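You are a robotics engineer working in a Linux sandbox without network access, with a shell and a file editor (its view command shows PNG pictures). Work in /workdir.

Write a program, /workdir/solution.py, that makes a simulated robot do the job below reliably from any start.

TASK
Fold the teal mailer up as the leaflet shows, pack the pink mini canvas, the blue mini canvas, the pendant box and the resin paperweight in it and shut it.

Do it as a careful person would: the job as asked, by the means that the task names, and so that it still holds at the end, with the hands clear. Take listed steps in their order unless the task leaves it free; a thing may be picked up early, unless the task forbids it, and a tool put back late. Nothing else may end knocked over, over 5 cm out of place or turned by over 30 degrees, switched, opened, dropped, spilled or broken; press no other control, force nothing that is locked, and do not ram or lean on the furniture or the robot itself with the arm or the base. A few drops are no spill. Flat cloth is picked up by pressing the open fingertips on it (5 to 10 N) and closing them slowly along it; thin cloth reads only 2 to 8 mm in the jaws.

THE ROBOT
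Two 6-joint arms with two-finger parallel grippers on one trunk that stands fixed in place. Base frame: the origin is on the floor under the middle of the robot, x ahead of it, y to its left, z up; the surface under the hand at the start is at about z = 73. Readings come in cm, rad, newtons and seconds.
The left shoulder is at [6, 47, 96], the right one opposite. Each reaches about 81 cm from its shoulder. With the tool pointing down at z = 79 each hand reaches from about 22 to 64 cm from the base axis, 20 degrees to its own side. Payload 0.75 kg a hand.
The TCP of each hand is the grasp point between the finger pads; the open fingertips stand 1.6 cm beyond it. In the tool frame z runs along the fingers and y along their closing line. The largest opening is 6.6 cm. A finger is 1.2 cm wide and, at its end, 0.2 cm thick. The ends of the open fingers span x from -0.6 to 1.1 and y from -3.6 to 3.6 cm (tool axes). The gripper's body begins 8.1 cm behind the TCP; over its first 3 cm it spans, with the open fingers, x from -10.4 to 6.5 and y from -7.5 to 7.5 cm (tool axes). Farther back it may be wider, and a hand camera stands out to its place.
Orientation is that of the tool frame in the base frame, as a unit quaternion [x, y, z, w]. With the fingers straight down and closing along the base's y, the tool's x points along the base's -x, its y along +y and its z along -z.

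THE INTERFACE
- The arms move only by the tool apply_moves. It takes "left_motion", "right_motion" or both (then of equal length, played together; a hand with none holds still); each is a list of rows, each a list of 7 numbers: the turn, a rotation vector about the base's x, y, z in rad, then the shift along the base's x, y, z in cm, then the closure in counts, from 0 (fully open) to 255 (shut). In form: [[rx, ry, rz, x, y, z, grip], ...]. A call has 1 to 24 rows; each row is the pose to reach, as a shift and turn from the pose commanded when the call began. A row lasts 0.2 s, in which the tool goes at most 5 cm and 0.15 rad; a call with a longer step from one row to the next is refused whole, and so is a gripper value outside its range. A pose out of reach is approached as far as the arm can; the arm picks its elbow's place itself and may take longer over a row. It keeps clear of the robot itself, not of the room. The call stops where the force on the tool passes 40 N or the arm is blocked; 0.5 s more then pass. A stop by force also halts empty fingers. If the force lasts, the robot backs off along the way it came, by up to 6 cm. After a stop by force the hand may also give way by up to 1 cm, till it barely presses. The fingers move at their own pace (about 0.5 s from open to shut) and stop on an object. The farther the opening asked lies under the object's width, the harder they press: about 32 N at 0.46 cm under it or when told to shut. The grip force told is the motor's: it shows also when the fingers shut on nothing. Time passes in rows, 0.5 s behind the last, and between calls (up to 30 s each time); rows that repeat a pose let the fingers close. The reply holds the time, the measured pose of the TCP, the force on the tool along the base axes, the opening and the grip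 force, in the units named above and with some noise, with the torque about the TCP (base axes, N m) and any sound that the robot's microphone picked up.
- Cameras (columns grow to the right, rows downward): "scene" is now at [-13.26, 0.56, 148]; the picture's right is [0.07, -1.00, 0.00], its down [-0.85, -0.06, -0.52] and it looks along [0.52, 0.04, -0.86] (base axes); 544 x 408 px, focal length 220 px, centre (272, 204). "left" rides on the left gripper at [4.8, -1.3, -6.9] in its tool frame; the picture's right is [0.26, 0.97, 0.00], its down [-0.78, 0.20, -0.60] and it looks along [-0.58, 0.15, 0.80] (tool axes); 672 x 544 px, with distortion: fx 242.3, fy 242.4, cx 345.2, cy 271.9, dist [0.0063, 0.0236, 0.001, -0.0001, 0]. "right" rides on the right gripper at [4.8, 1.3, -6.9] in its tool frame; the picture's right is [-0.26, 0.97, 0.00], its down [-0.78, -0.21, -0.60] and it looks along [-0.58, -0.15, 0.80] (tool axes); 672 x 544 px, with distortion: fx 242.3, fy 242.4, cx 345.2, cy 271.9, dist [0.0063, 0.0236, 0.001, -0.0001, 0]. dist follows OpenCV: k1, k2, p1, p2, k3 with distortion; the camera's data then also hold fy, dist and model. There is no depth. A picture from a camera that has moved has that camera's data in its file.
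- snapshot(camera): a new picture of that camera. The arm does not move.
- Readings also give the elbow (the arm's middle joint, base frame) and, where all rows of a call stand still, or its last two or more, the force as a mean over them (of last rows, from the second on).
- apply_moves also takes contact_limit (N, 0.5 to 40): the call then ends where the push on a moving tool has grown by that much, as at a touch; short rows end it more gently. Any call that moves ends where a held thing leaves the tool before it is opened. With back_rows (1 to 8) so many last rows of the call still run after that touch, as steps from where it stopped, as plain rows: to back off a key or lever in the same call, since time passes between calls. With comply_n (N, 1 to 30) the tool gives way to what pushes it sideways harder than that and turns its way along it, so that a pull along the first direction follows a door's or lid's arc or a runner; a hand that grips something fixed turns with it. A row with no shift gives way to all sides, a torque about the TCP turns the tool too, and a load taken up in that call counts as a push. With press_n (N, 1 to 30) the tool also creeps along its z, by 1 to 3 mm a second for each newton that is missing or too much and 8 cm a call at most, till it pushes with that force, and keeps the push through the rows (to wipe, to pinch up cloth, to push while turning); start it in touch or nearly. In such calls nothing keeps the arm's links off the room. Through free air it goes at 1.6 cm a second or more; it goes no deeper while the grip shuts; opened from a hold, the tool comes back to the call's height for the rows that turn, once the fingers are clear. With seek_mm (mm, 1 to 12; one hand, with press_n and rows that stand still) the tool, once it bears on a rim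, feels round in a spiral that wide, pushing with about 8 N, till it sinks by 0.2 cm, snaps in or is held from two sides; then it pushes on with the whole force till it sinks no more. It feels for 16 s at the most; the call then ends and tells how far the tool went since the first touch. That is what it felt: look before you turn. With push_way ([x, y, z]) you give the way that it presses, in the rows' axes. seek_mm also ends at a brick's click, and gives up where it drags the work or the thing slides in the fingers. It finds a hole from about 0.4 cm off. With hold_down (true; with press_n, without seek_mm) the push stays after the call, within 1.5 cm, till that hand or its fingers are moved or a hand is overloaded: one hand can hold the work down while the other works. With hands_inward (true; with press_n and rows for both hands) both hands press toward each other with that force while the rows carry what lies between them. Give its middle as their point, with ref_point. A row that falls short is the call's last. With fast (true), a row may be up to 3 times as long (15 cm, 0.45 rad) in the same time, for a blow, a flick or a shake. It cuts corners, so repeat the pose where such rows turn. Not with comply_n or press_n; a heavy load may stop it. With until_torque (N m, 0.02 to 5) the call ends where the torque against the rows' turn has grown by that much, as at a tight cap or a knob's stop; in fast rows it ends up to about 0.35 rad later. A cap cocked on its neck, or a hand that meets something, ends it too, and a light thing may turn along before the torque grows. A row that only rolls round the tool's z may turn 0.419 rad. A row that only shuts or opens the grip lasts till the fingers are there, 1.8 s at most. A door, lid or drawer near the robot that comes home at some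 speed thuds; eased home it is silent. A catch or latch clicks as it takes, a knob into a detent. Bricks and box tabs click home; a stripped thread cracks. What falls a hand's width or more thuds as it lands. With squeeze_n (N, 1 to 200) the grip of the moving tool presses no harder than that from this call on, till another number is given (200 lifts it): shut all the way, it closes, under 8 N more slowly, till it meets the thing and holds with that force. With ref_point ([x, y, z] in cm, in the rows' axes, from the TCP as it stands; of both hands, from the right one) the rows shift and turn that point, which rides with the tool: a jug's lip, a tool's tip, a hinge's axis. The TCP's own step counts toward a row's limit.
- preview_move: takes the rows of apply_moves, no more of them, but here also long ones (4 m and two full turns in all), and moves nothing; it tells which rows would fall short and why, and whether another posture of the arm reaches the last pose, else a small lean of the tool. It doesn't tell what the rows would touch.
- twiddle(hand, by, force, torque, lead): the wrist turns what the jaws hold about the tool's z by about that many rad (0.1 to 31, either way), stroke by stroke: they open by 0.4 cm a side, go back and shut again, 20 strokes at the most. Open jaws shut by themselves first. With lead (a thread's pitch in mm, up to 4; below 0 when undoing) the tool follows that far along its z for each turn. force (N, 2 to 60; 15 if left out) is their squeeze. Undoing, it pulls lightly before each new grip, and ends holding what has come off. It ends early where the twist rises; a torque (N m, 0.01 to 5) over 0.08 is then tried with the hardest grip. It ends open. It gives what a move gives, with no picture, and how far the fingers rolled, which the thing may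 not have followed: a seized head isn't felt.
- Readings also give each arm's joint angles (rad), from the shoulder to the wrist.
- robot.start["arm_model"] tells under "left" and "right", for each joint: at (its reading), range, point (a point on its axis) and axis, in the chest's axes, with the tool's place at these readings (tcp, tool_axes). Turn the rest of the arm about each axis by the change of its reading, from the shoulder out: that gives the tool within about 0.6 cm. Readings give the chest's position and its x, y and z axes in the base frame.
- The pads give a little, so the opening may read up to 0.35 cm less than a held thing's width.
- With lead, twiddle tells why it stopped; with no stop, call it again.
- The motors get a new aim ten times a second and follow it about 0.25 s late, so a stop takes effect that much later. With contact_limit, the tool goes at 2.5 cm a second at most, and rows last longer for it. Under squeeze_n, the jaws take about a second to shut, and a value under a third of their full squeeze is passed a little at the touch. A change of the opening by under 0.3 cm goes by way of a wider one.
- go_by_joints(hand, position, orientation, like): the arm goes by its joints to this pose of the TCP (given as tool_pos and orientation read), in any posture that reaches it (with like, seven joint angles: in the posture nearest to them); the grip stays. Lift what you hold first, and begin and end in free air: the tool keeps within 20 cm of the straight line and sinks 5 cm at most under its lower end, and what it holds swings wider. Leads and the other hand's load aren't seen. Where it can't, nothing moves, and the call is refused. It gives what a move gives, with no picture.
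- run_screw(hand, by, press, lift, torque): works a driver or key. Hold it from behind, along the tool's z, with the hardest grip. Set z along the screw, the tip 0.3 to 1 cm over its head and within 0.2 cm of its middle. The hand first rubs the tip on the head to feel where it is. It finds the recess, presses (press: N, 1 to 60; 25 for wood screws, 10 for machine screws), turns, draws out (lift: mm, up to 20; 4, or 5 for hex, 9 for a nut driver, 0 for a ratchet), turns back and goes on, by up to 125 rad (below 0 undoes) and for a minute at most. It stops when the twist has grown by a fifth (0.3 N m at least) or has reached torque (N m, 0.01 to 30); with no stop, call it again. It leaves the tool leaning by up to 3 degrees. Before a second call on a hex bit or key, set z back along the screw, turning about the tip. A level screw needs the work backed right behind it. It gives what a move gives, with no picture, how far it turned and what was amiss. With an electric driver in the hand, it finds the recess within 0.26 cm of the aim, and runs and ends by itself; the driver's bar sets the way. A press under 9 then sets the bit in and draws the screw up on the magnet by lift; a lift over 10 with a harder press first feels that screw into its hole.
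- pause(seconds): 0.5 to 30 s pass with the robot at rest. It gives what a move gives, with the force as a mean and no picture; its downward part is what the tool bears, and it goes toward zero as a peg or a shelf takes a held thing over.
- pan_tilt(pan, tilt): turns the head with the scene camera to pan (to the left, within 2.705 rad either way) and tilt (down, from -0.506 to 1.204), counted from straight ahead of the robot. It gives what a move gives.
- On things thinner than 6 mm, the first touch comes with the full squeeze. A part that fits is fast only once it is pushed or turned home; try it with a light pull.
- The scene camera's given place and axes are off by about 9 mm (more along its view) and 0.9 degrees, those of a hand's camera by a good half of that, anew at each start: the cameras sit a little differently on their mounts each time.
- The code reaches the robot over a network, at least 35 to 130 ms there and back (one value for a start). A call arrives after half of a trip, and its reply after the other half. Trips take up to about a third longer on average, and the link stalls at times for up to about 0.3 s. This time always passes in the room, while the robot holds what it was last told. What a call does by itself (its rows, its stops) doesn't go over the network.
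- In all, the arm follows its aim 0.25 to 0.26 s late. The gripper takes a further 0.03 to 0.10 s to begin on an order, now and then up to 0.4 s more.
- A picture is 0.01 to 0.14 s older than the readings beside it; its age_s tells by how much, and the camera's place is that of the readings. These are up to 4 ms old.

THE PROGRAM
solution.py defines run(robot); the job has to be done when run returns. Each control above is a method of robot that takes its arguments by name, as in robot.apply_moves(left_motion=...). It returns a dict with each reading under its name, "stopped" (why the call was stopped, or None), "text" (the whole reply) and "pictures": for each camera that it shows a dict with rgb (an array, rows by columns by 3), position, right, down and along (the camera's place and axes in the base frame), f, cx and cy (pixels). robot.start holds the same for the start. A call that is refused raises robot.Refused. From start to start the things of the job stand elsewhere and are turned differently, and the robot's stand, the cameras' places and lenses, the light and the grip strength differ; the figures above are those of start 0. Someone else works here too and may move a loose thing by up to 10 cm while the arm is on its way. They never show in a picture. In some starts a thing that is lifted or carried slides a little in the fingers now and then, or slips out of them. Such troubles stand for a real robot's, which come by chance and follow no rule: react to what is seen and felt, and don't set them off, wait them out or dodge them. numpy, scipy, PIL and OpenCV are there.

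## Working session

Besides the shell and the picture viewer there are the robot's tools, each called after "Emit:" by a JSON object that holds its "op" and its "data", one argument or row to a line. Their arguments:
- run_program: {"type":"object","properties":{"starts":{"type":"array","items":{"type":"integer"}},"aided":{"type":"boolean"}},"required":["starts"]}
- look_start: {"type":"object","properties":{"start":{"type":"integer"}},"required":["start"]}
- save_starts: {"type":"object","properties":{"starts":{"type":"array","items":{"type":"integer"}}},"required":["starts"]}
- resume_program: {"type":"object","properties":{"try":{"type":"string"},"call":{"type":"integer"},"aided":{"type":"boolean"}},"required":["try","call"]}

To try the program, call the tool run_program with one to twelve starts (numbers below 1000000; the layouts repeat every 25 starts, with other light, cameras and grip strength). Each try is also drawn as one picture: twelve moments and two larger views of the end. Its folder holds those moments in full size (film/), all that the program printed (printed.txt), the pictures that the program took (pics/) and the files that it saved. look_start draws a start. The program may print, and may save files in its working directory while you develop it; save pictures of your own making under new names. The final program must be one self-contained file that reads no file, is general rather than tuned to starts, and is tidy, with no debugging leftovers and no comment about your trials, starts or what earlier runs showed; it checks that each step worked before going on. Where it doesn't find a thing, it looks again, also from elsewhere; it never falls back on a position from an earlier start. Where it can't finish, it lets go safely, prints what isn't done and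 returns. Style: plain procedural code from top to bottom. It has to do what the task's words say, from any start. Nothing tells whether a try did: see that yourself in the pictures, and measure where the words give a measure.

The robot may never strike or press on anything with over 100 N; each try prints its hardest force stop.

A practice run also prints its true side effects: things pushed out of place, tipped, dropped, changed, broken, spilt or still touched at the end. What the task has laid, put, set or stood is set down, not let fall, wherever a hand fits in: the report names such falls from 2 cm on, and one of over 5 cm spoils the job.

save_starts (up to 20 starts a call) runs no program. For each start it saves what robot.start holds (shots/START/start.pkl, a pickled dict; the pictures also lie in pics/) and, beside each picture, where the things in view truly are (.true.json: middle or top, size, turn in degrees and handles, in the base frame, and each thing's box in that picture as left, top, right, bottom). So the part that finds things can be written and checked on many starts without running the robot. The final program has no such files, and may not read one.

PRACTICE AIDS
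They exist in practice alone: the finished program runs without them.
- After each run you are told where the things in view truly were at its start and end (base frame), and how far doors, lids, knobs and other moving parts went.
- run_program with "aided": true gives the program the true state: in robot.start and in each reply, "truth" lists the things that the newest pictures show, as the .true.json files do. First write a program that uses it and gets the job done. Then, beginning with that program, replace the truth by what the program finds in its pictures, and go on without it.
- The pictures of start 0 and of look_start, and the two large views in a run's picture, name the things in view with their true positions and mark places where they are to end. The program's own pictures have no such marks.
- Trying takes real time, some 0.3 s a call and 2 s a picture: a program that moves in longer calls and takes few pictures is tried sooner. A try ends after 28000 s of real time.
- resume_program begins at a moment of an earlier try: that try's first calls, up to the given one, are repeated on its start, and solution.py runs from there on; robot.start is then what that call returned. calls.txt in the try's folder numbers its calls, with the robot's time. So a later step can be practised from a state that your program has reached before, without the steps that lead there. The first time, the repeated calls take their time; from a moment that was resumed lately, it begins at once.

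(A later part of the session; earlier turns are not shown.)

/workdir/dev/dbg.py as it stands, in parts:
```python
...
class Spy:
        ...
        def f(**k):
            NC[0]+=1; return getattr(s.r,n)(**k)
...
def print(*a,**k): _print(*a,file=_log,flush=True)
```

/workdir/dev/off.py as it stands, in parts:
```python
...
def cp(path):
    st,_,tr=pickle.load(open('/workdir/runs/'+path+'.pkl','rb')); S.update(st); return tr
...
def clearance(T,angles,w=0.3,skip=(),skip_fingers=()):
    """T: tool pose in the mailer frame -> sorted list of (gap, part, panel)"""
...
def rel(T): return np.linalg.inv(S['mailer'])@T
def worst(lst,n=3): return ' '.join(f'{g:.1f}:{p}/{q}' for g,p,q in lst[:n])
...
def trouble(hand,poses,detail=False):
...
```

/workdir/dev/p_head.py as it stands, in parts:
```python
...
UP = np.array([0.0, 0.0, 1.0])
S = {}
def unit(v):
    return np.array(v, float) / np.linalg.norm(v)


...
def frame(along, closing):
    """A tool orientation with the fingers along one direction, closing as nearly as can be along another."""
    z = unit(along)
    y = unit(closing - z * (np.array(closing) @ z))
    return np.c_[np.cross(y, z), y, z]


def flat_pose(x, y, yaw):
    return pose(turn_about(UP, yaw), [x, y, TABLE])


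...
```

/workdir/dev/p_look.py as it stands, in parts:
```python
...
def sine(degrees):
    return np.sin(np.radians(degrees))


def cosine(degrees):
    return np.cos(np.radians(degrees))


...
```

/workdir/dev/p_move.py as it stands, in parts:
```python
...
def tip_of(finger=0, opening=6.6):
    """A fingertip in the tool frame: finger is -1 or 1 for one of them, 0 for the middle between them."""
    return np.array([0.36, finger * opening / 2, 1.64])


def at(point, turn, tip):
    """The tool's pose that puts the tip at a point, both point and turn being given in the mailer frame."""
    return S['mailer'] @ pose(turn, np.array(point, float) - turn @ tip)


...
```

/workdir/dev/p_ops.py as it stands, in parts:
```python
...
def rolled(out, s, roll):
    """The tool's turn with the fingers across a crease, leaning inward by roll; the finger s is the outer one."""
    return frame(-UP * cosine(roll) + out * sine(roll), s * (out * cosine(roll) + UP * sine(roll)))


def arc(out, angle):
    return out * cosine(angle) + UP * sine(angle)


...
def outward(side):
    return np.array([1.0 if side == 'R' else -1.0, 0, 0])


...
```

```bash
cd /workdir/dev; cat j1.py j3.py j4.py j5.py dbg.py; cat last.sh mk.sh
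```

```text
CHEAT=True
def tilted(side, slope):
    """The mailer's pose when it is tipped up on a side wall's crease."""
    out = outward(side)
    turn = turn_about(np.cross(UP, out), slope)
    return S['mailer'] @ pose(turn, out * 9.82 - turn @ out * 9.82)

def crease_sides(goal):
    rest = S['angles']['front']
    by = wrap(yaw_of(goal) - yaw_of(S['mailer']))
    def grasp(s):
        return np.linalg.inv(S['mailer']) @ on_flap(FRONT, s, rest)
    s = better_way_round(lambda s: [on_flap(FRONT, s, rest, 8.5), goal @ grasp(s)])
    take_flap(FRONT, 'front', s)
    g = grasp(s)
    move('left', *[M @ g for M in slide_way(S['mailer'], goal, by)], touching=True)
    S['mailer'] = goal
    for side in 'RL':
        for a,b in ((0,20),(20,45),(45,68)):
            move('left', *[tilted(side, c) @ g for c in np.linspace(a,b,5)[1:]], touching=True, turn=0.09)
            snapshot('scene'); show('tilt %s %d'%(side,b))
        wait(20)
        move('left', *[tilted(side, c) @ g for c in np.linspace(68,0,12)[1:]], touching=True, turn=0.09)
        snapshot('scene'); show('back')
    leave_flap(FRONT, 'front', s, rest)
    S['angles'].update(outerR=40,outerL=40)
    return see_mailer({'front': 8,'outerR':20,'outerL':20,'back':8}, 2)
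def run(robot):
    restore(robot,'/workdir/runs/045_start14/cp_fearR.pkl')
    print(crease_sides(flat_pose(40,40,90))); checkpoint('creased'); snapshot('scene'); show('end')
CHEAT=True
def on_wing(side, s, back, lid=0, wing=0, x=7.4, slant=30):
    turns, shifts = fold({'back': back, 'lid': lid, 'wing' + side: wing})
    k, out = NAMES.index('wing' + side), outward(side)
    away = out * cosine(slant) + np.array([0, sine(slant), 0])
    return at(turns[k] @ [x * out[0], 17.3, 0] + shifts[k], turns[k] @ frame(-away, s * UP), tip_of())

def right_back(side='R'):
    a = S['angles']['back']
    s = better_way_round(lambda s: [on_wing(side, s, a, x=16), on_wing(side, s, 97)])
    travel('left', on_wing(side, s, a, x=17), TABLE + 26, grip=0)
    look('left', {'back': 8, 'lid': 3}, 2)
    a = S['angles']['back']
    move('left', on_wing(side, s, a, x=15), on_wing(side, s, a))
    move('left', *[on_wing(side, s, a)] * 3, grip=255, squeeze_n=200, touching=True)
    snapshot('scene'); show('wing taken')
    move('left', *[on_wing(side, s, c[0]) for c in stepwise([[a], [98]], 5)], touching=True, turn=0.09)
    snapshot('scene'); show('back up')
    move('left', *[on_wing(side, s, c[0]) for c in stepwise([[98], [86]], 5)], touching=True, turn=0.09)
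    move('left', aim_of('left'), aim_of('left'), grip=0, touching=True)
    rebase('left')
    move('left', on_wing(side, s, 82, x=17))
    S['angles']['back'] = 76
    snapshot('scene'); show('left it')

def right_front():
    s = better_way_round(lambda s: [on_flap(FRONT, s, 70, 8.5), on_flap(FRONT, s, 92)])
    take_flap(FRONT, 'front', s)
    goal = flat_pose(45.5, 39, 92); grasp = np.linalg.inv(S['mailer']) @ on_flap(FRONT, s, S['angles']['front'])
    move('left', *[M @ grasp for M in slide_way(S['mailer'], goal, wrap(92 - yaw_of(S['mailer'])))], touching=True)
    S['mailer'] = goal
    bend(FRONT, 'front', s, 95)
    leave_flap(FRONT, 'front', s, 88)
    S['angles']['front'] = 84
    snapshot('scene'); show('front up')

def run(robot):
    restore(robot,'/workdir/runs/049_start14/cp_bent.pkl'); snapshot('scene')
    S['angles'].update(tangles())
    right_front()
    right_back()
    S['angles'].update(tangles())
    travel('left', on_side('R', 1, 49, 55, 27), TABLE + 24, grip=0)
    look('left', side_doubts('R'), 2)
    checkpoint('upright')
    roll_side('R')
CHEAT=True
exec(open('/workdir/dev/j3.py').read().split('def right_front')[0])
def side_angles(side, outer, roll):
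    top = np.interp(roll, (0, 60, 90, 180), (0, 58, 70, 85))
    return {'outer' + side: outer, 'top' + side: top, 'inner' + side: roll - top}

def on_side(side, outer, top, x, slant=0):
    turns, shifts = fold({'outer' + side: outer, 'top' + side: top})
    k, out = NAMES.index('inner' + side), outward(side)
    back = out * cosine(slant) + np.array([0, -sine(slant), 0])
    return at(turns[k] @ [x * out[0], -0.5, 0] + shifts[k], turns[k] @ frame(-back, -out[0] * UP), tip_of())

def bend_side(side):
    def deep(angle, x=13.9):
        return on_side(side, angle, 0, x, 20)
    travel('left', deep(38, 24.5), clear_height(), grip=counts(4.0))
    look('left', {'outer' + side: 8}, 2)
    start = S['angles']['outer' + side]
    move('left', deep(start + 2, 23), deep(start + 4, 19), deep(start + 9), step=2)
    settle('left', deep(start + 9))
    move('left', *[deep(start + 9)] * 3, grip=255, squeeze_n=200, touching=True)
    show('taken')
    for a, b in ((start + 9, 98), (98, 54)):
        move('left', *[deep(c[0]) for c in stepwise([[a], [b]])], touching=True, turn=0.09)
        snapshot('scene'); show('outer at %s' % (b,))
        if b > 90: wait(15)
    move('left', aim_of('left'), aim_of('left'), grip=counts(3), touching=True)
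    rebase('left')
    move('left', deep(54, 17), on_side(side, 54, 0, 22.5))
    S['angles']['outer' + side] = 52
    look('left', {'outer' + side: 8}, 2)
    start = S['angles']['outer' + side]
    out = outward(side); sg = int(out[0])
    def prying(outer, bent, opening=1.0):
        return at(on_panel({'outer' + side: outer}, 'outer' + side, 14.9 * sg, -0.3, CARD / 2), rolled(out, sg, outer + bent - 90), tip_of(-sg, opening))
    move('left', on_side(side, start, 0, 18), on_side(side, start, 0, 14.9))
    settle('left', on_side(side, start, 0, 14.9), 0.08, 3)
    move('left', *[prying(start, 3)] * 3, grip=counts(1.0), squeeze_n=200, touching=True)
    snapshot('left'); show('strip taken')
    stops = [(start, 3), (52, 45), (48, 106), (54, 58)]
    for a, b in zip(stops, stops[1:]):
        move('left', *[prying(*c) for c in stepwise([a, b])], touching=True, turn=0.09)
        snapshot('scene'); show('side at %s' % (b,))
        if max(b) > 90: wait(14)
    move('left', aim_of('left'), aim_of('left'), grip=counts(4.0), touching=True)
    rebase('left')
    move('left', on_side(side, 56, 56, 25))
    S['angles'].update(side_angles(side, 50, 55))
    return look('left', side_doubts(side), 2)

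def right_front(goal):
    s = better_way_round(lambda s: [on_flap(FRONT, s, 70, 8.5), on_flap(FRONT, s, 92)])
    take_flap(FRONT, 'front', s)
    grasp = np.linalg.inv(S['mailer']) @ on_flap(FRONT, s, S['angles']['front'])
    move('left', *[M @ grasp for M in slide_way(S['mailer'], goal, wrap(yaw_of(goal) - yaw_of(S['mailer'])))], touching=True)
    S['mailer'] = goal
    bend(FRONT, 'front', s, 95)
    leave_flap(FRONT, 'front', s, 88)
    S['angles']['front'] = 84
    snapshot('scene'); show('front up')

def roll_side(side):
    out = outward(side); s = int(out[0])
    edge = side_point(side, S['angles']['outer' + side], roll_of(side), 21.9)
    def over(edge, gap=0.0):
        return at(edge + 2.1 * arc(out, -23) + arc(out, 67) * (0.2 + gap), rolled(out, s, 45), tip_of(-s))
    def pushing(lean):
        return at(side_point(side, 90, 85, 20.2, -0.6), rolled(out, s, lean), tip_of(-s))
    def astride(roll):
        inner = side_point(side, 90, roll, 19.9, -0.2)
        outer = out * 10.15 + UP * min(inner[2], 4.0)
        lean = np.degrees(np.arctan2((outer - inner)[2], (outer - inner) @ out))
        return at((inner + outer) / 2, rolled(out, s, lean), tip_of()), counts(np.linalg.norm(outer - inner))
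    move('left', shifted(over(edge, 2), UP * 4), over(edge, 1.5), grip=0)
    settle('left', over(edge, 1.5))
    move('left', over(edge, -0.4), over(out * 7.5 + UP * min(edge[2] - 0.8, 9.7)), touching=True, step=1.5)
    snapshot('scene'); show('ceiling')
    move('left', over(out * 4.6 + UP * 8.0), pushing(40), touching=True, step=1.5)
    snapshot('scene'); show('ceiling')
    move('left', *[pushing(a) for a in range(34, -21, -6)], touching=True)
    snapshot('left'); show('rolled')
    checkpoint('straddle')
    for rolls in ((95, 100, 112), (122, 130), (138, 146, 154), (162, 170, 178)):
        ok = play({'left': [astride(a) for a in rolls]}, touching=True, squeeze_n=14, step=0.7, turn=0.06)
        snapshot('left'); show('%d' % rolls[-1])
        if not ok: return
    middle = astride(180)[0]
    checkpoint('astride')
    move('left', middle, middle, middle, grip=255, squeeze_n=20, touching=True)
    snapshot('left'); show('squeezed')
    move('left', middle, middle, middle, grip=255, squeeze_n=200, touching=True); show('hard')
    wait(3); snapshot('left'); show('hard')
    for d in (0.6, 1.2, 1.8):
        ok = move('left', shifted(middle, -UP * d), shifted(middle, -UP * d), touching=True, step=0.4, squeeze_n=12); show('pressed')
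        snapshot('left'); show('pressed')
        if not ok: break
    move('left', middle, middle, grip=0, squeeze_n=200, touching=True)
    rebase('left')
    snapshot('left'); show('open')
    move('left', shifted(middle, UP * 9))
    snapshot('left'); snapshot('scene'); show('off')

def run(robot):
    restore(robot,'/workdir/runs/046_start14/cp_creased.pkl')
    S['angles'].update(back=71,outerL=33,outerR=31,bearR=78)
    print(bend_side('R')); checkpoint('bent'); snapshot('scene'); show('bent')
    S['angles'].update(tangles())
    right_front(flat_pose(45.5, 39, 92))
    right_back()
    S['angles'].update(tangles())
    travel('left', on_side('R', 49, 55, 27), TABLE + 24, grip=0)
    look('left', side_doubts('R'), 2)
    checkpoint('upright')
    roll_side('R')
exec(open('/workdir/dev/j4.py').read().split('def roll_side')[0])
def roll_side(side):
    out = outward(side); s = int(out[0])
    edge = side_point(side, S['angles']['outer' + side], roll_of(side), 21.9)
    def over(edge, gap=0.0):
        return at(edge + 2.1 * arc(out, -23) + arc(out, 67) * (0.2 + gap), rolled(out, s, 45), tip_of(-s))
    def pushing(lean):
        return at(side_point(side, 90, 80, 20.2, -0.6) - out * 0.5, rolled(out, s, lean), tip_of(-s))
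    def astride(roll, drift):
        inner = side_point(side, 90, roll, 18.5, -0.2)
        outer = out * 10.05 + UP * min(inner[2], 4.4)
        lean = np.degrees(np.arctan2((outer - inner)[2], (outer - inner) @ out))
        return at((inner + outer) / 2 - out * drift, rolled(out, s, lean), tip_of()), counts(np.linalg.norm(outer - inner))
    move('left', shifted(over(edge, 2), UP * 4), over(edge, 1.5), grip=0)
    settle('left', over(edge, 1.5))
    move('left', over(edge, -0.4), over(out * 7.5 + UP * min(edge[2] - 0.8, 9.7)), over(out * 4.6 + UP * 8.0), pushing(40), touching=True, step=1.5)
    snapshot('scene'); show('ceiling')
    move('left', *[pushing(a) for a in range(34, -27, -6)], touching=True)
    snapshot('left'); show('rolled')
    for steps in (((82, 1.2), (84, 1.8)), ((90, 2.2), (97, 2.6)), ((106, 2.9), (115, 3.2)), ((125, 3.5), (135, 3.8)), ((146, 4.0), (157, 4.2)), ((168, 4.3), (180, 4.4))):
        ok = play({'left': [astride(*a) for a in steps]}, touching=True, squeeze_n=20, step=0.5, turn=0.06)
        snapshot('left'); show('%d' % steps[-1][0])
        if not ok: return
    middle = astride(180, 4.4)[0]
    move('left', middle, middle, middle, grip=255, squeeze_n=200, touching=True); show('hard')
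    wait(2); snapshot('left'); show('hard')
    move('left', middle, middle, grip=0, squeeze_n=200, touching=True)
    rebase('left')
    snapshot('left'); show('open')
    move('left', shifted(middle, UP * 9))
    snapshot('left'); snapshot('scene'); show('off')
def run(robot):
    restore(robot,'/workdir/runs/053_start14/cp_upright.pkl')
    roll_side('R')
import pickle,time,os
np.set_printoptions(precision=2,suppress=True,linewidth=200)
TR={}
_note=note
def note(r):
    for e in r.get('truth',[]): TR[e['name']]=e
    if 'truth' in r: S['truth']=r['truth']
    if r.get('stopped'): print('  STOP',str(r['stopped'])[:110])
    return _note(r)
SHORT={'front wall':'front','back wall':'back','lid':'lid','tuck flap':'tuck'}
for _s,_S in (('left','L'),('right','R')):
    for _a,_b in (('front ear','fear'),('back ear','bear'),('outer wall','outer'),('wall top','top'),('inner wall','inner'),('lid wing','wing')): SHORT[_s+' '+_a]=_b+_S
def tangles(cur=True):
    return {SHORT[e['name'][12:]]:e['now'] for e in (S.get('truth',[]) if cur else TR.values()) if 'now' in e}
def fmt(d,lim=1.5): return ' '.join(f"{n}={a:.0f}" for n,a in sorted(d.items()) if abs(a)>=lim)
def angs():
    m=TR.get('teal mailer'); s='' if m is None else f"{m['centre']} y{m['yaw']:.0f} t{m['tilt']:.0f} "
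    return s+fmt(tangles())
def extra(r):
    return [l[:260] for l in r['text'].split('\n') if not any(l.startswith(k) for k in ('t:','left_','right_','chest','head','left joints','right joints','stops so'))]
def show(tag,h='left',tip=None):
    r=S['now']; tip=tip_of() if tip is None else tip
    print(f"{NC[0]} {tag} {h[0]} {where(h,tip).round(1)} F{np.array(r[h+'_ft_force']).round(0)} w{r[h+'_grip_width']:.1f} | {angs()}",*extra(r))
def true_mailer():
    m=TR['teal mailer']; S['mailer']=flat_pose(*m['centre'][:2],m['yaw'])
_look=look; NL=[0]
def look(hand,*a,**k):
    t=time.process_time(); M0=S['mailer']; A0=dict(S['angles']); g0=np.linalg.inv(M0)@true_pose(hand)@S['mount'][hand]
    ok=_look(hand,*a,**k); pic,cam,ang,n,tot=S['fit']; M=S['mailer']; m=TR.get('teal mailer'); ta=tangles()
    e='' if m is None else f"err {M[:2,3]-m['centre'][:2]} {wrap(yaw_of(M)-m['yaw']):.1f}"
    d=' '.join(f"{q}={v:.0f}"+(f"({ta[q]:.0f})" if q in ta else '') for q,v in ang.items() if q in ((a[0] if a else k.get('loose')) or {}))
    print(f"{NC[0]} look{NL[0]} {hand[0]} {'ok' if ok else 'FAIL'} {n}/{tot} {e} {d} {time.process_time()-t:.1f}s")
    pickle.dump(dict(pic={q:v for q,v in pic.items() if q not in('white','teal','light','is_teal','grid')},guess=g0,before=A0,cam=cam,angles=ang,args=(a,k),truth=tangles(False),hand=hand,ok=ok),open(f'look{NL[0]:03d}.pkl','wb')); NL[0]+=1
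    if not ok and CHEAT:
        snapshot('scene'); true_mailer(); S['angles'].update(tangles()); return True
    return ok
CHEAT=False
NC=[0]
class Spy:
    def __init__(s,r): s.r=r; s.start=r.start; s.Refused=r.Refused
    def __getattr__(s,n):
        def f(**k):
            NC[0]+=1; return getattr(s.r,n)(**k)
        return f
def checkpoint(name):
    print('CHECKPOINT',name,NC[0],'t',S['now']['t'])
    pickle.dump(({k:v for k,v in S.items() if k not in('robot','now','fit')},NC[0],TR),open(f'cp_{name}.pkl','wb'))
def restore(robot,path):
    st,NC[0],tr=pickle.load(open(path,'rb')); S.update(st); TR.update(tr); S['robot']=Spy(robot); note(robot.start); S.setdefault('usual',dict(S['twist']))
_print=print; _log=open('log.txt','a')
def print(*a,**k): _print(*a,file=_log,flush=True)
#!/bin/bash
# last.sh [grep -v pattern] : logs of the newest run
cd /workdir; date; n=$(ls -d runs/* | tail -1 | sed 's/_.*//'); for d in ${n}_*; do echo "== $d"; grep -v -E "${1:-^$}" $d/log.txt | cut -c1-${2:-230}; done
#!/bin/bash
cd /workdir/dev; cat p_head.py p_model.py p_see.py p_finger.py p_arm.py p_move.py p_look.py p_ops.py dbg.py "$@" > ../solution.py; python3 -m py_compile ../solution.py; date
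```

```bash
cd /workdir/dev; cat off.py p_see.py p_finger.py f3.py; ls ../runs | tail -12; ls ../start0 ../start0/pics
```

```text
import pickle
for f in 'p_head p_model p_see p_finger p_arm p_move p_look p_ops'.split(): exec(open(f'/workdir/dev/{f}.py').read())
np.set_printoptions(precision=2,suppress=True,linewidth=200)
def cp(path):
    st,_,tr=pickle.load(open('/workdir/runs/'+path+'.pkl','rb')); S.update(st); return tr
def _box(x,y,z,d=0.9):
    g=np.array(np.meshgrid(*[np.linspace(a,b,int((b-a)/d)+2) for a,b in (x,y,z)],indexing='ij')).reshape(3,-1).T
    lo,hi=g.min(0),g.max(0); return g[((g==lo)|(g==hi)).any(1)]
PARTS={'rail':_box((-2,2.3),(-7.5,7.5),(-11.7,-8.1)),'cube':_box((4,6.5),(-2.3,2.3),(-10,-7)),'wrist':_box((-2.5,2.5),(-2.5,2.5),(-24,-11.7)),
 'box':_box((-2.2,2.2),(-2.3,2.3),(-1.6,1.6))@turn_about([0,1,0],-30).T+[-8.5,0,-10.9]}
def finger_points(w,s):
    P=[]
    for t in np.arange(0,9.7,0.5):
        x0,x1=max(-0.2-0.03*t-0.3*max(0,t-3),-1.8),min(0.85+0.21*t,1.9); y1=min(0.2+0.416*t,3.1)
        P+=[(x,s*(w/2+y),1.64-t) for x in np.linspace(x0,x1,4) for y in np.linspace(0,y1,4)]
    return np.array(P)
FAR=[cv2.distanceTransform((CHART!=k).astype(np.uint8),cv2.DIST_L2,5)/20 for k in range(len(NAMES))]
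def clearance(T,angles,w=0.3,skip=(),skip_fingers=()):
    """T: tool pose in the mailer frame -> sorted list of (gap, part, panel)"""
    out=[]; sh=fold(angles)
    for part,P in {**PARTS,'f+':finger_points(w,1),'f-':finger_points(w,-1)}.items():
        Q=P@T[:3,:3].T+T[:3,3]; out.append((round(Q[:,2].min(),1),part,'table'))
        for k,n in enumerate(NAMES):
            if n in skip or (part[0]=='f' and n in skip_fingers): continue
            L=(Q-sh[1][k])@sh[0][k]; c=np.clip((L[:,0]+24)*20,0,959).astype(int); r=np.clip((L[:,1]+14)*20,0,899).astype(int)
            out.append((round(max(0,np.hypot(FAR[k][r,c],L[:,2]).min()-0.14),1),part,n))
    return sorted(out)
def rel(T): return np.linalg.inv(S['mailer'])@T
def worst(lst,n=3): return ' '.join(f'{g:.1f}:{p}/{q}' for g,p,q in lst[:n])
HANDPTS=np.vstack(list(PARTS.values()))[::7]
def trouble(hand,poses,detail=False):
    q,w=posture(hand,poses[0]); T=as_read(hand,poses[0]); lo,hi=S['chain'][hand]['range'].T; qs=[]; bad=w
    for goal in poses:
        for T in between(T,as_read(hand,goal),8,0.3):
            q1,miss=inverse(S['chain'][hand],T,q); jump=np.abs(q1-q).max(); q=q1; qs.append(q)
            P=HANDPTS@T[:3,:3].T+T[:3,3]; wr=T[:3,3]-20*T[:3,2]; d=np.linalg.norm(wr-S['chain'][hand]['points'][1])
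            low=P[P[:,2]<90]
            bad=max(bad,miss+3*max(0,0.15-np.minimum(q-lo,hi-q).min())+(0.3*max(0,22-low[:,0].min()) if len(low) else 0)+0.2*max(0,24-d)+0.3*max(0,d-58)+max(0,jump-0.6)+0.05*abs(q[3]))
            if bad>3 and not detail: return bad
    return (bad,np.degrees(np.array(qs))) if detail else bad
def footprint(M,angles):
    P=rim_points(fold(angles),np.array([0,0,50.]),RIM)[0]@M[:3,:3].T+M[:3,3]; return P.min(0),P.max(0)


# ---------------------------------------------------------------- finding the mailer
def silhouette_miss(pic, cam, angles):
    """How many of a grid of pixels gainsay this shape of the mailer."""
    if 'grid' not in channels(pic):
        h, w = pic['teal'].shape
        step = 2 if w < 600 else 6
        v, u = np.mgrid[2:h:step, 2:w:step].reshape(2, -1)
        pale = (pic['light'] > 0.4) & ~pic['is_teal']
        pic['grid'] = rays_of(pic, np.eye(4), np.c_[u, v].astype(float)), pic['is_teal'][v, u], pale[v, u]
    rays, teal, pale = pic['grid']
    hit = cast(fold(angles), cam[:3, 3], rays @ cam[:3, :3].T) >= 0
    return int(np.sum(hit & pale) + np.sum(~hit & teal))


def search_mailer(pic, angles, xs, ys, yaws):
    """The poses on a grid at which the mailer covers most teal in a picture of the scene camera, best first."""
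    cam, shape = camera_of(channels(pic)), fold(angles)
    score = cv2.GaussianBlur(pic['is_teal'] - 1.0 * ((pic['light'] > 0.4) & ~pic['is_teal']), (0, 0), 1.2).astype(np.float32)
    row, col = np.mgrid[8:900:32, 12:960:32].reshape(2, -1)
    k = CHART[row, col]
    flat = np.c_[col / 20 - 24, row / 20 - 14, 0 * row][k >= 0]
    points = np.einsum('ijk,ik->ij', shape[0][k[k >= 0]], flat) + shape[1][k[k >= 0]]
    places = np.array([(x, y, TABLE) for x in xs for y in ys])
    found = []
    for yaw in yaws:
        total = sample(score, project(pic, cam, places[:, None] + points @ turn_about(UP, yaw).T)).mean(1)
        found.append((total.max(), flat_pose(*places[total.argmax(), :2], yaw)))
    return [T for _, T in sorted(found, key=lambda f: -f[0])]


def level(T):
    return flat_pose(T[0, 3], T[1, 3], yaw_of(T))


def mailer_in_scene(pic, angles, near=None):
    """The mailer's pose in a picture of the scene camera, or None."""
    if near is None:
        grid = np.arange(20, 64, 1.5), np.arange(-14, 60, 1.5), np.arange(-180, 180, 6)
    else:
        span = np.arange(-15, 15.1, 1.25)
        grid = near[0, 3] + span, near[1, 3] + span, yaw_of(near) + np.arange(-60, 61, 6)
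    fits = []
    for T in search_mailer(pic, angles, *grid)[:4]:
        cam, _, matched, total = fit_view(pic, np.linalg.inv(T) @ camera_of(pic), angles, {}, [0.004, 0.004, 0.1, 2, 2, 0.6], (6, 4, 3, 3))
        fits.append((matched, total, level(camera_of(pic) @ np.linalg.inv(cam))))
    matched, total, T = max(fits, key=lambda f: f[0])
    return T if matched > 0.3 * total and matched > 40 else None


def fit_hand_view(pic, cam, angles, loose, wide):
    """Fits the mailer to a hand camera's picture, and tries other angles for the loose creases."""
    slack = [0.02 * wide, 0.02 * wide, 0.05 * wide, 1.2 * wide, 1.2 * wide, 0.5 * wide]
    reaches = (40, 28, 18, 12, 8, 5, 3, 3) if wide > 1 else (20, 12, 8, 5, 3, 3)
    best = fit_view(pic, cam, angles, {n: min(d, 8) for n, d in loose.items()}, slack, reaches)
    tried = {**dict.fromkeys(loose, 0.0), **best[1]}
    for name, doubt in loose.items():
        if doubt > 8:
            options = [a for a in angles.get(name, 0.0) + np.arange(-doubt, doubt + 1, 6.0) if a > -6] + [tried[name]]
            tried[name] = min(options, key=lambda a: silhouette_miss(pic, best[0], {**tried, name: a}))
    if any(tried[name] != best[1].get(name) for name in loose):
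        other = fit_view(pic, best[0], tried, {n: min(d, 8) for n, d in loose.items()}, slack, reaches[-5:])
        best = min(best, other, key=lambda f: silhouette_miss(pic, f[0], f[1]))
    return best
# ---------------------------------------------------------------- where the hand camera sits on the hand
# Two straight edges of a shut finger in the tool frame (a point at the tip, and the slopes dx/dz and dy/dz) and the tip's own edge.
FINGER = [0.844, 0.195, 1.64, -0.208, -0.416, -0.127, -0.007, 0.35, -0.095]


def finger_edges(opening, shape=FINGER):
    """Short pieces (start, end) along the fingers' outlines, each with a point inside the finger."""
    x1, y1, z1, dx1, dy1, x0, y0, dx0, dy0 = shape
    pieces = []
    for s in (-1, 1):
        def at(x, y, z):
            return [x, s * (opening / 2 + y), z]
        for d in np.linspace(0.35, 4.0, 16):
            inside = at(0.25, 0.1 * d, z1 - d)
            pieces.append([at(x1 - dx1 * e, y1 - dy1 * e, z1 - e) for e in (d, d + 0.1)] + [inside])
            pieces.append([at(x0 - dx0 * e, y0 - dy0 * e, z1 - e) for e in (d, d + 0.1)] + [inside])
        for f in np.linspace(0.25, 0.7, 8):
            pieces.append([at(x0 + (x1 - x0) * e, 0.0, z1) for e in (f, f + 0.05)] + [at(0.25, 0.2, z1 - 1)])
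    return np.array(pieces)


def finger_steps(pic, mount, pieces, reach):
    """Where the dark fingers end along the normals of the pieces: pixels, normals, and whether it is clear there."""
    a, b, inside = project(pic, mount, pieces).transpose(1, 0, 2)
    normal = (b - a)[:, ::-1] * (1, -1) / np.linalg.norm(b - a, axis=1)[:, None]
    normal *= np.sign(np.sum(normal * (a - inside), 1))[:, None]
    offs = np.arange(-reach - 3, reach + 4.0)
    top = sample(channels(pic)['white'].max(2), a[:, None] + offs[None, :, None] * normal[:, None])
    mid = np.arange(3, len(offs) - 3)
    rise = np.zeros_like(top)
    rise[:, 1:-1] = top[:, 2:] - top[:, :-2]
    good = ((rise[:, mid] >= rise[:, mid - 1]) & (rise[:, mid] > rise[:, mid + 1]) & (top[:, mid - 3] < 0.33)
            & (top[:, mid + 3] > 1.7 * top[:, mid - 3]) & (top[:, mid + 3] > 0.33) & (rise[:, mid] > 0.06))
    best = mid[np.argmin(np.where(good, np.abs(offs[mid]), 1e3), 1)]
    p, q, r = (rise[np.arange(len(a)), best + i] for i in (-1, 0, 1))
    off = offs[best] + np.clip(0.5 * (p - r) / np.minimum(p - 2 * q + r, -1e-6), -0.5, 0.5)
    return a + off[:, None] * normal, normal, good.any(1)


def fit_mount(pic, mount, opening):
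    """The camera's true pose in the tool frame, from the open fingers' outlines; and the share of them that matched."""
    pieces = finger_edges(opening)
    doubt = np.array([0.01, 0.01, 0.01, 0.4, 0.4, 0.4])
    v = np.zeros(6)
    for reach in (45, 30, 20, 12, 6, 4, 3):
        goal, normal, found = finger_steps(pic, mount @ nudge(v * doubt), pieces, reach)

        def miss(u):
            return np.sum((project(pic, mount @ nudge(u * doubt), pieces[:, 0]) - goal) * normal, 1)[found]

        for _ in range(4):
            e = miss(v)
            J = np.array([(miss(v + 1e-3 * d) - e) / 1e-3 for d in np.eye(6)]).T
            width = max(0.6, reach / 4)
            w = 0.5 / width ** 2 / (1 + (e / width) ** 2)
            v = v - np.linalg.solve(J.T @ (J * w[:, None]) + np.eye(6), J.T @ (w * e) + v)
    return mount @ nudge(v * doubt), np.sum(np.abs(miss(v)) < 1.2) / len(pieces)


def nominal_mount(hand):
    s = 1 if hand == 'left' else -1
    along, right = np.array([-0.577, 0.153 * s, 0.802]), np.array([0.256 * s, 0.967, 0.0])
    return camera_of({'right': right, 'down': np.cross(along, right), 'along': along, 'position': [4.8, -1.28 * s, -6.93]})
def run(robot):
    begin(Spy(robot)); note(robot.start)
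    print(find_mailer()); print(bring_blank()); checkpoint('brought')
    if not raise_flap(NOTCH,'front',4.9): return
    checkpoint('lifted')
    for _ in range(2):
        carry(flat_pose(40.2,42.5,180)); g=gap(flat_pose(40.2,42.5,180),S['mailer'])
        if np.linalg.norm(g[3:])<1 and abs(g[2])<0.07: break
    checkpoint('carried')
    swing_back_wall(); checkpoint('swung'); park('left'); snapshot('scene'); show('end')
043_start14
044_start14
045_start14
046_start14
047_start14
048_start14
049_start14
050_start14
051_start14
052_start14
053_start14
054_start14
../start0:
pics

../start0/pics:
000_left.json
000_left.png
000_right.json
000_right.png
000_scene.json
000_scene.png
```

```bash
cd /workdir; ls runs/053_start14 runs/053_start14/pics | head -70; cat runs/053_start14/log.txt | cut -c1-260 | tail -45
```

```text
runs/053_start14:
calls.txt
cp_astride.pkl
cp_bent.pkl
cp_straddle.pkl
cp_upright.pkl
film
film.png
log.txt
look000.pkl
look001.pkl
look002.pkl
look003.pkl
look004.pkl
look005.pkl
pics
printed.txt
solution.py

runs/053_start14/pics:
268_left.json
268_left.png
271_left.json
271_left.png
277_scene.json
277_scene.png
280_scene.json
280_scene.png
283_left.json
283_left.png
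288_left.json
288_left.png
290_scene.json
290_scene.png
292_scene.json
292_scene.png
295_scene.json
295_scene.png
298_left.json
298_left.png
299_scene.json
299_scene.png
302_left.json
302_left.png
312_scene.json
312_scene.png
315_left.json
315_left.png
318_scene.json
318_scene.png
320_scene.json
320_scene.png
324_scene.json
324_scene.png
327_left.json
327_left.png
331_scene.json
331_scene.png
333_scene.json
333_scene.png
335_left.json
335_left.png
337_left.json
337_left.png
339_left.json
339_left.png
341_left.json
341_left.png
343_left.json
343_left.png
230 look0 l ok 213/324 err [ 0.14 -0.09] 0.1 outerR=31(31) 0.1s
234 taken l [12.8 -0.5  2.9] F[-10.  -6.   6.] w0.3 | [40.0, 38.9, 73.2] y91 t0 back=70 bearR=78 fearL=78 fearR=74 front=82 outerR=36
236 outer at 98 l [ 9.5 -1.1  5. ] F[-7.  1. 14.] w0.2 | [40.3, 38.9, 73.1] y93 t0 back=70 bearR=103 fearL=78 fearR=119 front=78 outerR=95
239 outer at 54 l [12.2 -0.4  3.8] F[-14.  -4.   9.] w0.2 | [40.5, 38.9, 73.1] y94 t0 back=70 bearR=82 fearL=78 fearR=78 front=78 outerR=52
242 look1 l ok 83/154 err [-0.71  0.31] -2.6 outerR=53(52) 0.1s
247 strip taken l [13.2 -0.5  4.2] F[10.  6. -7.] w1.0 | [40.5, 38.9, 73.1] y94 t0 back=70 bearR=82 fearR=78 front=78 outerR=52
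249 side at (52, 45) l [13.5 -0.5  4.6] F[0. 0. 5.] w1.1 | [40.4, 39.2, 73.1] y95 t0 back=70 bearR=82 fearR=78 front=77 innerR=14 outerR=53 topR=22
251 side at (48, 106) l [13.5 -0.6  5.2] F[-10.   2.  16.] w0.8 | [39.6, 40.3, 73.4] y89 t1 back=70 bearR=82 fearR=84 front=86 innerR=12 outerR=57 topR=81
254 side at (54, 58) l [13.4 -0.4  4.7] F[11. -2. -7.] w1.0 | [39.7, 39.7, 73.1] y88 t0 back=70 bearR=82 fearR=83 front=84 innerR=2 outerR=54 topR=53
257 look2 l ok 81/148 err [ 0.64 -0.29] 0.5 outerR=52(54) topR=52(48) innerR=-0(2) 0.1s
True
CHECKPOINT bent 257 t 533.9
258 bent l [ 9.5  0.5 12.9] F[-1.  1. -8.] w4.0 | [39.7, 39.7, 73.1] y88 t0 back=70 bearR=82 fearR=83 front=84 innerR=2 outerR=54 topR=48
261 look3 l ok 58/146 err [0.14 0.18] -0.4 front=85(84) 0.1s
265 taken l [-2.5 -6.3  3.2] F[14. -4. -0.] w0.2 | [39.9, 39.6, 73.2] y89 t0 back=70 bearL=76 fearL=79 fearR=82 front=84 innerR=2 outerL=29 outerR=52
271 front up l [-2.6 -6.5  8.8] F[-1.  0. -8.] w4.0 | [45.4, 38.9, 73.1] y93 t0 back=70 bearL=76 fearL=79 fearR=82 front=84 innerR=2 outerL=29
274 look4 l ok 136/229 err [-1.17 -0.41] -0.7 lid=-3(-0) back=72(70) 0.1s
277 wing taken l [ 7.3  9.6 11. ] F[-8. -4.  8.] w0.2 | [45.3, 38.8, 73.2] y92 t0 back=71 bearR=82 front=84 innerR=2 outerR=51 topR=48
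279 back up l [ 7.3  4.5 11.4] F[-12.  -3.  10.] w0.2 | [45.5, 38.6, 73.2] y92 t0 back=90 bearR=87 front=84 lid=8 outerR=51 topR=47 wingR=-6
283 left it l [16.7  7.6 11.3] F[-6. -8.  3.] w6.6 | [45.5, 38.6, 73.1] y92 t0 back=77 bearR=82 front=84 outerR=51 topR=47
286 look5 l ok 103/161 err [ 0.41 -0.12] -0.0 outerR=51(51) topR=47(47) innerR=3(1) 0.2s
CHECKPOINT upright 286 t 575.7
290 ceiling l [11.9 -0.1 11.5] F[-11.   4.   3.] w6.6 | [45.5, 38.6, 73.1] y92 t0 back=77 bearR=82 fearR=84 front=82 innerR=4 outerR=64 topR=67
292 ceiling l [ 8.3 -0.   9.6] F[ 7. -3. -5.] w6.6 | [45.5, 38.1, 73.1] y91 t0 back=76 bearR=90 fearR=88 front=82 innerR=6 outerR=84 topR=72
294 rolled l [8.4 0.1 6.2] F[-12.  -3.   2.] w6.6 | [46.0, 37.1, 73.1] y90 t0 back=76 bearR=87 fearL=78 front=82 innerR=4 outerR=83 topR=66
CHECKPOINT straddle 294 t 584.9
296 112 l [ 7.7 -0.3  5.6] F[ 7. -0.  3.] w4.5 | [46.1, 36.9, 73.1] y90 t0 back=76 bearR=88 fearL=78 front=82 innerR=18 outerR=77 topR=76
298 130 l [ 7.6 -0.5  5.1] F[-7. -1. 14.] w3.9 | [46.0, 37.2, 73.1] y90 t0 back=77 bearR=87 fearL=78 front=82 innerR=83 outerR=81 topR=33
300 154 l [ 7.9 -0.6  4.6] F[ 3. -8. 25.] w3.4 | [46.1, 37.7, 73.2] y90 t0 back=78 bearR=88 fearL=78 front=82 innerR=109 outerR=85 topR=12
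302 178 l [9.4 0.2 2.7] F[ 1. -2.  6.] w1.9 | [46.1, 39.0, 73.1] y94 t0 back=80 bearL=75 bearR=89 fearL=78 front=82 innerR=110 outerR=89 topR=52
CHECKPOINT astride 302 t 592.1
304 squeezed l [9.6 0.2 2.7] F[ 3. -1.  7.] w1.4 | [46.1, 39.0, 73.1] y94 t0 back=81 bearR=90 fearL=78 front=82 innerR=116 outerR=90 topR=53
305 hard l [9.7 0.2 2.7] F[0. 1. 4.] w0.8 | [46.0, 38.9, 73.1] y94 t0 back=81 bearR=90 fearL=78 front=82 innerR=122 outerR=90 topR=56
307 hard l [9.8 0.2 2.6] F[-1.  1.  7.] w0.8 | [46.0, 38.9, 73.1] y94 t0 back=82 bearR=90 fearL=78 front=82 innerR=120 outerR=90 topR=59
308 pressed l [9.8 0.2 2.6] F[-4. -0. 16.] w0.8 | [46.0, 38.9, 73.1] y94 t0 back=82 bearR=90 fearL=78 front=82 innerR=120 outerR=90 topR=60
309 pressed l [9.8 0.2 2.6] F[-4. -0. 16.] w0.8 | [46.0, 38.9, 73.1] y94 t0 back=82 bearR=90 fearL=78 front=82 innerR=119 outerR=90 topR=60
310 pressed l [9.8 0.  2.1] F[-2. -0. 19.] w0.9 | [46.0, 38.9, 73.1] y94 t0 back=82 bearL=75 bearR=90 fearL=78 front=82 innerR=118 outerR=90 topR=61
311 pressed l [9.8 0.  2.1] F[-2. -0. 19.] w0.9 | [46.0, 38.9, 73.1] y94 t0 back=82 bearL=75 bearR=90 fearL=78 front=82 innerR=118 outerR=90 topR=61
312 pressed l [ 9.7 -0.1  1.7] F[ 1. -0. 20.] w0.9 | [46.0, 38.9, 73.1] y94 t0 back=82 bearL=75 bearR=90 fearL=78 front=82 innerR=118 outerR=90 topR=62
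313 pressed l [ 9.7 -0.1  1.7] F[ 1. -0. 20.] w0.9 | [46.0, 38.9, 73.1] y94 t0 back=82 bearL=75 fearL=78 front=82 innerR=118 outerR=90 topR=62
315 open l [9.8 0.  2.6] F[-2.  0. -8.] w6.6 | [46.1, 39.3, 73.1] y94 t0 back=77 bearL=75 bearR=82 fearL=78 front=82 innerR=70 outerR=63 topR=37
318 off l [ 9.3 -0.2 11.1] F[-0.  0. -7.] w6.6 | [46.1, 38.7, 73.1] y94 t0 back=76 bearR=82 fearL=78 front=82 innerR=70 outerR=54 topR=37
```

View /workdir/start0/pics/000_scene.png

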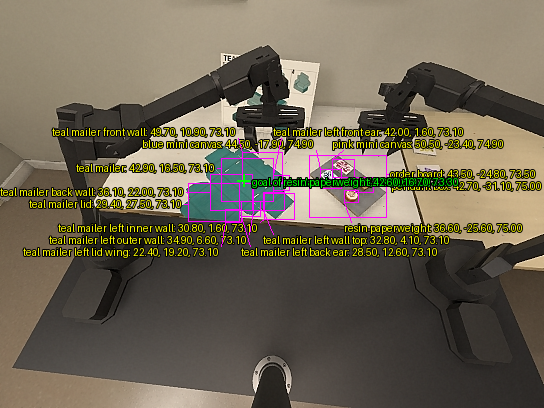

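```bash
cd /workdir/runs/053_start14/pics; ls | tail -32 | grep png | tr '\n' ' '; cd /workdir/dev; cat mont.py; python3 mont.py 2 1.0 ../runs/053_start14/pics/335_left.png ../runs/053_start14/pics/343_left.png ../runs/053_start14/pics/348_left.png ../runs/053_start14/pics/357_left.png
```

```text
327_left.png 331_scene.png 333_scene.png 335_left.png 337_left.png 339_left.png 341_left.png 343_left.png 345_left.png 348_left.png 350_left.png 352_left.png 354_left.png 356_left.png 358_left.png 359_scene.png import sys,glob
from PIL import Image, ImageDraw
# usage: mont.py cols scale files...
cols=int(sys.argv[1]); sc=float(sys.argv[2]); fs=sys.argv[3:]
ims=[]
for f in fs:
    im=Image.open(f).convert('RGB')
    if ('left' in f.split('/')[-1] or 'right' in f.split('/')[-1]): im=im.rotate(180)
    im=im.resize((int(im.width*sc),int(im.height*sc)),Image.LANCZOS); ImageDraw.Draw(im).text((3,3),f.split('/')[-1],fill=(255,255,0)); ims.append(im)
w=max(i.width for i in ims);h=max(i.height for i in ims)
W=Image.new('RGB',(w*cols,h*((len(ims)+cols-1)//cols)))
for i,im in enumerate(ims): W.paste(im,(i%cols*w,i//cols*h))
W.save('/workdir/dev/m.png')Traceback (most recent call last):
  File "/workdir/dev/mont.py", line 7, in <module>
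    im=Image.open(f).convert('RGB')
       ~~~~~~~~~~^^^
    fp = builtins.open(filename, "rb")
FileNotFoundError: [Errno 2] No such file or directory: '../runs/053_start14/pics/357_left.png'
```

```bash
cd /workdir/dev; python3 mont.py 2 1.0 ../runs/053_start14/pics/335_left.png ../runs/053_start14/pics/341_left.png ../runs/053_start14/pics/348_left.png ../runs/053_start14/pics/356_left.png
```

```text
(no output)
```

View /workdir/dev/m.png

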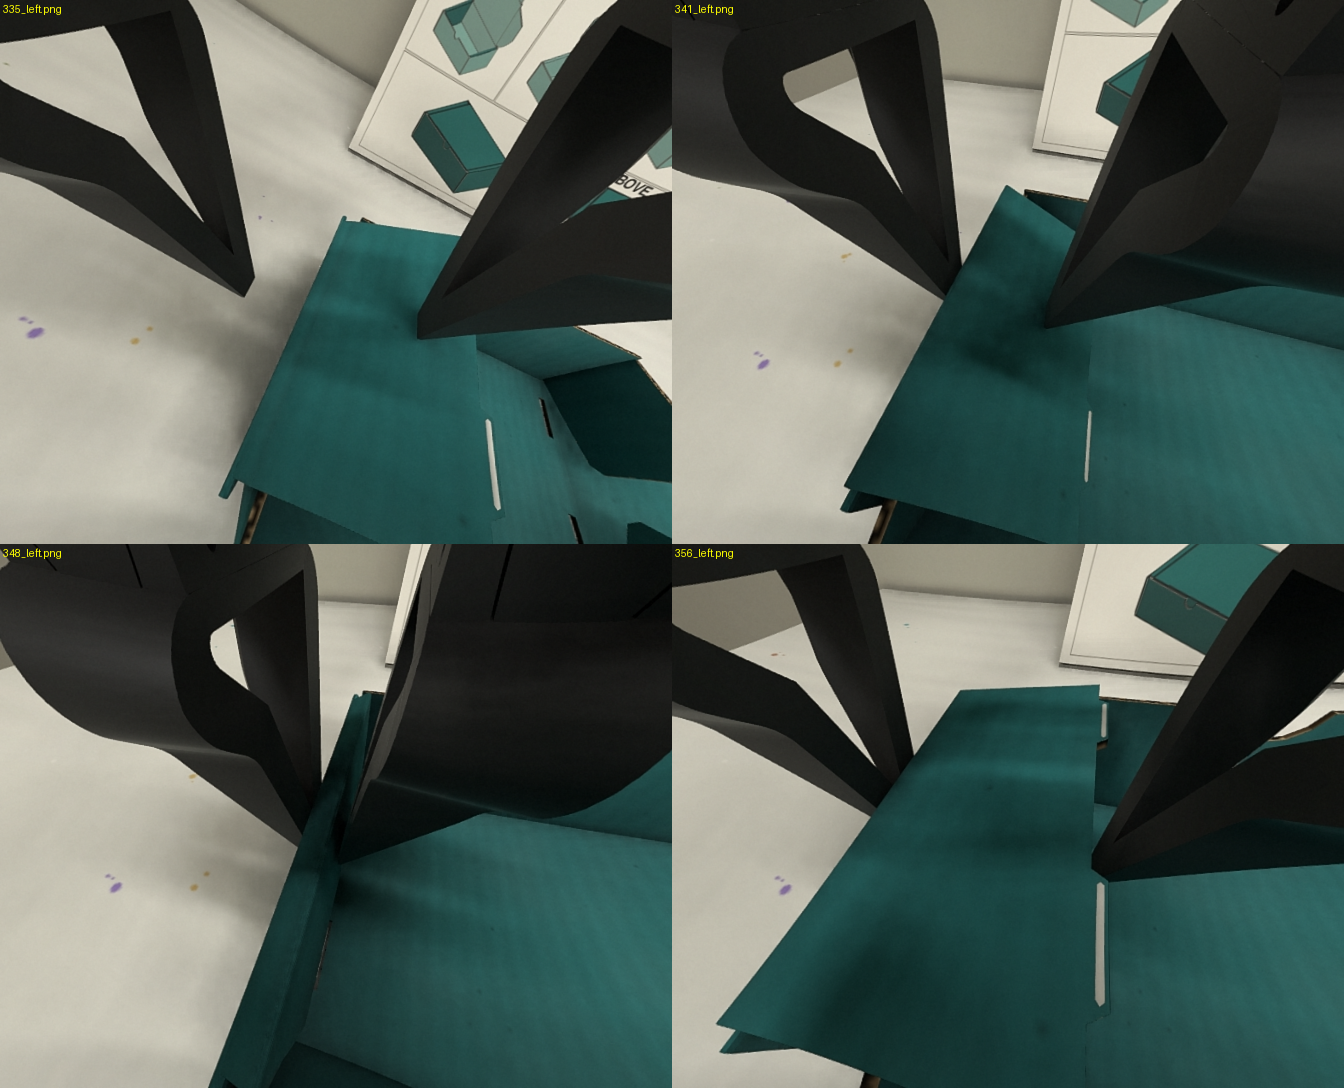

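```bash
cd /workdir/dev; cat > t16.py <<'E'
exec(open('off.py').read())
cp('053_start14/cp_astride')
def leaning(side,lean,z=3.3,y=-1.0):
    out=outward(side); s=int(out[0])
    tip=out*9.0+[0,y,z]; n=arc(out,lean)
    w=max((out*a+[0,y,b]-tip)@n for a,b in ((9.96,5.96),(9.82,6.1)))
    return at(tip,rolled(out,s,lean),tip_of(-s,w)),w
def twotips(side,low,high,lean):
    out=outward(side); s=int(out[0])
    y=s*unit(high-low); f=-UP*cosine(lean)+out*sine(lean); f=unit(f-y*(f@y))
    return at((low+high)/2,frame(f,y),tip_of()),np.linalg.norm(high-low)
ang=dict(front=83,back=80,fearR=90,bearR=90,fearL=78,bearL=76,outerR=90,topR=90,innerR=90,outerL=30)
for M in ((46,39,94),(40,42,90),(40,47,90),(42,45,75)):
  S['mailer']=flat_pose(*M)
  for side in 'RL':
    a=dict(ang) if side=='R' else dict(ang,outerL=90,topL=90,innerL=90,fearL=90,bearL=90,front=88,back=88)
    print(M,side)
    for lean in (0,30,50,60,70):
        T,w=leaning(side,lean)
        print('  c',lean,round(w,2),round(trouble('left',[T]),1),worst(clearance(rel(T),a,w,skip_fingers=('inner'+side,'top'+side,'outer'+side,'fear'+side,'bear'+side)),3))
    out=outward(side)
    for lean in (15,30):
        T,w=twotips(side,out*8.5+[0,-1.5,3.4],out*9.4+[0,3.5,6.1],lean)
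        print('  f',lean,round(w,2),round(trouble('left',[T]),1),worst(clearance(rel(T),a,w,skip_fingers=('inner'+side,'top'+side,'outer'+side,'fear'+side,'bear'+side)),3))
E
python3 t16.py; grep -n "" ../runs/053_start14/calls.txt | sed -n '300,308p' | cut -c1-150
```

```text
(46, 39, 94) R
  c 0 0.96 0.0 2.3:box/front 2.5:box/fearR 2.7:cube/lid
  c 30 2.16 0.0 2.3:box/front 2.4:cube/lid 2.9:cube/wingR
  c 50 2.67 0.0 2.0:cube/lid 2.3:box/front 2.8:cube/back
  c 60 2.83 0.0 1.8:cube/lid 1.9:cube/back 2.3:box/front
  c 70 2.91 0.1 0.7:rail/floor 1.0:rail/table 1.1:box/front
  f 15 5.75 0.0 1.2:f-/front 2.3:box/front 2.3:rail/front
  f 30 5.75 0.0 1.0:f-/front 2.2:rail/front 2.3:box/front
(46, 39, 94) L
  c 0 0.96 0.0 1.0:cube/lid 1.0:cube/wingL 2.4:box/front
  c 30 2.16 0.0 1.0:cube/lid 1.4:cube/wingL 2.4:box/front
  c 50 2.67 0.1 0.9:cube/lid 2.2:cube/back 2.4:box/front
  c 60 2.83 0.1 0.9:cube/lid 1.2:cube/back 2.4:box/front
  c 70 2.91 0.1 0.7:rail/floor 0.8:cube/back 0.8:cube/lid
  f 15 5.75 0.0 0.9:f+/front 2.1:f-/back 2.1:f-/lid
  f 30 5.75 0.0 0.7:f+/front 0.9:rail/lid 1.5:f-/lid
(40, 42, 90) R
  c 0 0.96 0.0 2.3:box/front 2.5:box/fearR 2.7:cube/lid
  c 30 2.16 0.0 2.3:box/front 2.4:cube/lid 2.9:cube/wingR
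  c 50 2.67 0.0 2.0:cube/lid 2.3:box/front 2.8:cube/back
  c 60 2.83 0.1 1.8:cube/lid 1.9:cube/back 2.3:box/front
  c 70 2.91 0.1 0.7:rail/floor 1.0:rail/table 1.1:box/front
  f 15 5.75 0.0 1.2:f-/front 2.3:box/front 2.3:rail/front
  f 30 5.75 0.0 1.0:f-/front 2.2:rail/front 2.3:box/front
(40, 42, 90) L
  c 0 0.96 0.0 1.0:cube/lid 1.0:cube/wingL 2.4:box/front
  c 30 2.16 0.0 1.0:cube/lid 1.4:cube/wingL 2.4:box/front
  c 50 2.67 0.1 0.9:cube/lid 2.2:cube/back 2.4:box/front
  c 60 2.83 0.1 0.9:cube/lid 1.2:cube/back 2.4:box/front
  c 70 2.91 0.1 0.7:rail/floor 0.8:cube/back 0.8:cube/lid
  f 15 5.75 0.0 0.9:f+/front 2.1:f-/back 2.1:f-/lid
  f 30 5.75 0.0 0.7:f+/front 0.9:rail/lid 1.5:f-/lid
(40, 47, 90) R
  c 0 0.96 0.0 2.3:box/front 2.5:box/fearR 2.7:cube/lid
  c 30 2.16 0.0 2.3:box/front 2.4:cube/lid 2.9:cube/wingR
  c 50 2.67 0.1 2.0:cube/lid 2.3:box/front 2.8:cube/back
  c 60 2.83 0.1 1.8:cube/lid 1.9:cube/back 2.3:box/front
  c 70 2.91 0.1 0.7:rail/floor 1.0:rail/table 1.1:box/front
  f 15 5.75 0.0 1.2:f-/front 2.3:box/front 2.3:rail/front
  f 30 5.75 0.0 1.0:f-/front 2.2:rail/front 2.3:box/front
(40, 47, 90) L
  c 0 0.96 0.0 1.0:cube/lid 1.0:cube/wingL 2.4:box/front
  c 30 2.16 0.0 1.0:cube/lid 1.4:cube/wingL 2.4:box/front
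  c 50 2.67 0.1 0.9:cube/lid 2.2:cube/back 2.4:box/front
  c 60 2.83 0.1 0.9:cube/lid 1.2:cube/back 2.4:box/front
  c 70 2.91 0.1 0.7:rail/floor 0.8:cube/back 0.8:cube/lid
  f 15 5.75 0.0 0.9:f+/front 2.1:f-/back 2.1:f-/lid
  f 30 5.75 0.0 0.7:f+/front 0.9:rail/lid 1.5:f-/lid
(42, 45, 75) R
  c 0 0.96 0.0 2.3:box/front 2.5:box/fearR 2.7:cube/lid
  c 30 2.16 0.0 2.3:box/front 2.4:cube/lid 2.9:cube/wingR
  c 50 2.67 0.1 2.0:cube/lid 2.3:box/front 2.8:cube/back
  c 60 2.83 0.1 1.8:cube/lid 1.9:cube/back 2.3:box/front
  c 70 2.91 0.1 0.7:rail/floor 1.0:rail/table 1.1:box/front
  f 15 5.75 0.0 1.2:f-/front 2.3:box/front 2.3:rail/front
  f 30 5.75 0.0 1.0:f-/front 2.2:rail/front 2.3:box/front
(42, 45, 75) L
  c 0 0.96 0.0 1.0:cube/lid 1.0:cube/wingL 2.4:box/front
  c 30 2.16 0.0 1.0:cube/lid 1.4:cube/wingL 2.4:box/front
  c 50 2.67 0.0 0.9:cube/lid 2.2:cube/back 2.4:box/front
  c 60 2.83 0.0 0.9:cube/lid 1.2:cube/back 2.4:box/front
  c 70 2.91 0.0 0.7:rail/floor 0.8:cube/back 0.8:cube/lid
  f 15 5.75 0.0 0.9:f+/front 2.1:f-/back 2.1:f-/lid
  f 30 5.75 0.0 0.7:f+/front 0.9:rail/lid 1.5:f-/lid
300:300 590.4 s snapshot
301:301 592.1 s apply_moves
302:302 592.2 s snapshot
303:303 593.9 s apply_moves
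304:304 594.0 s snapshot
305:305 595.1 s apply_moves
306:306 598.7 s pause
307:307 598.8 s snapshot
308:308 600.0 s apply_moves
```

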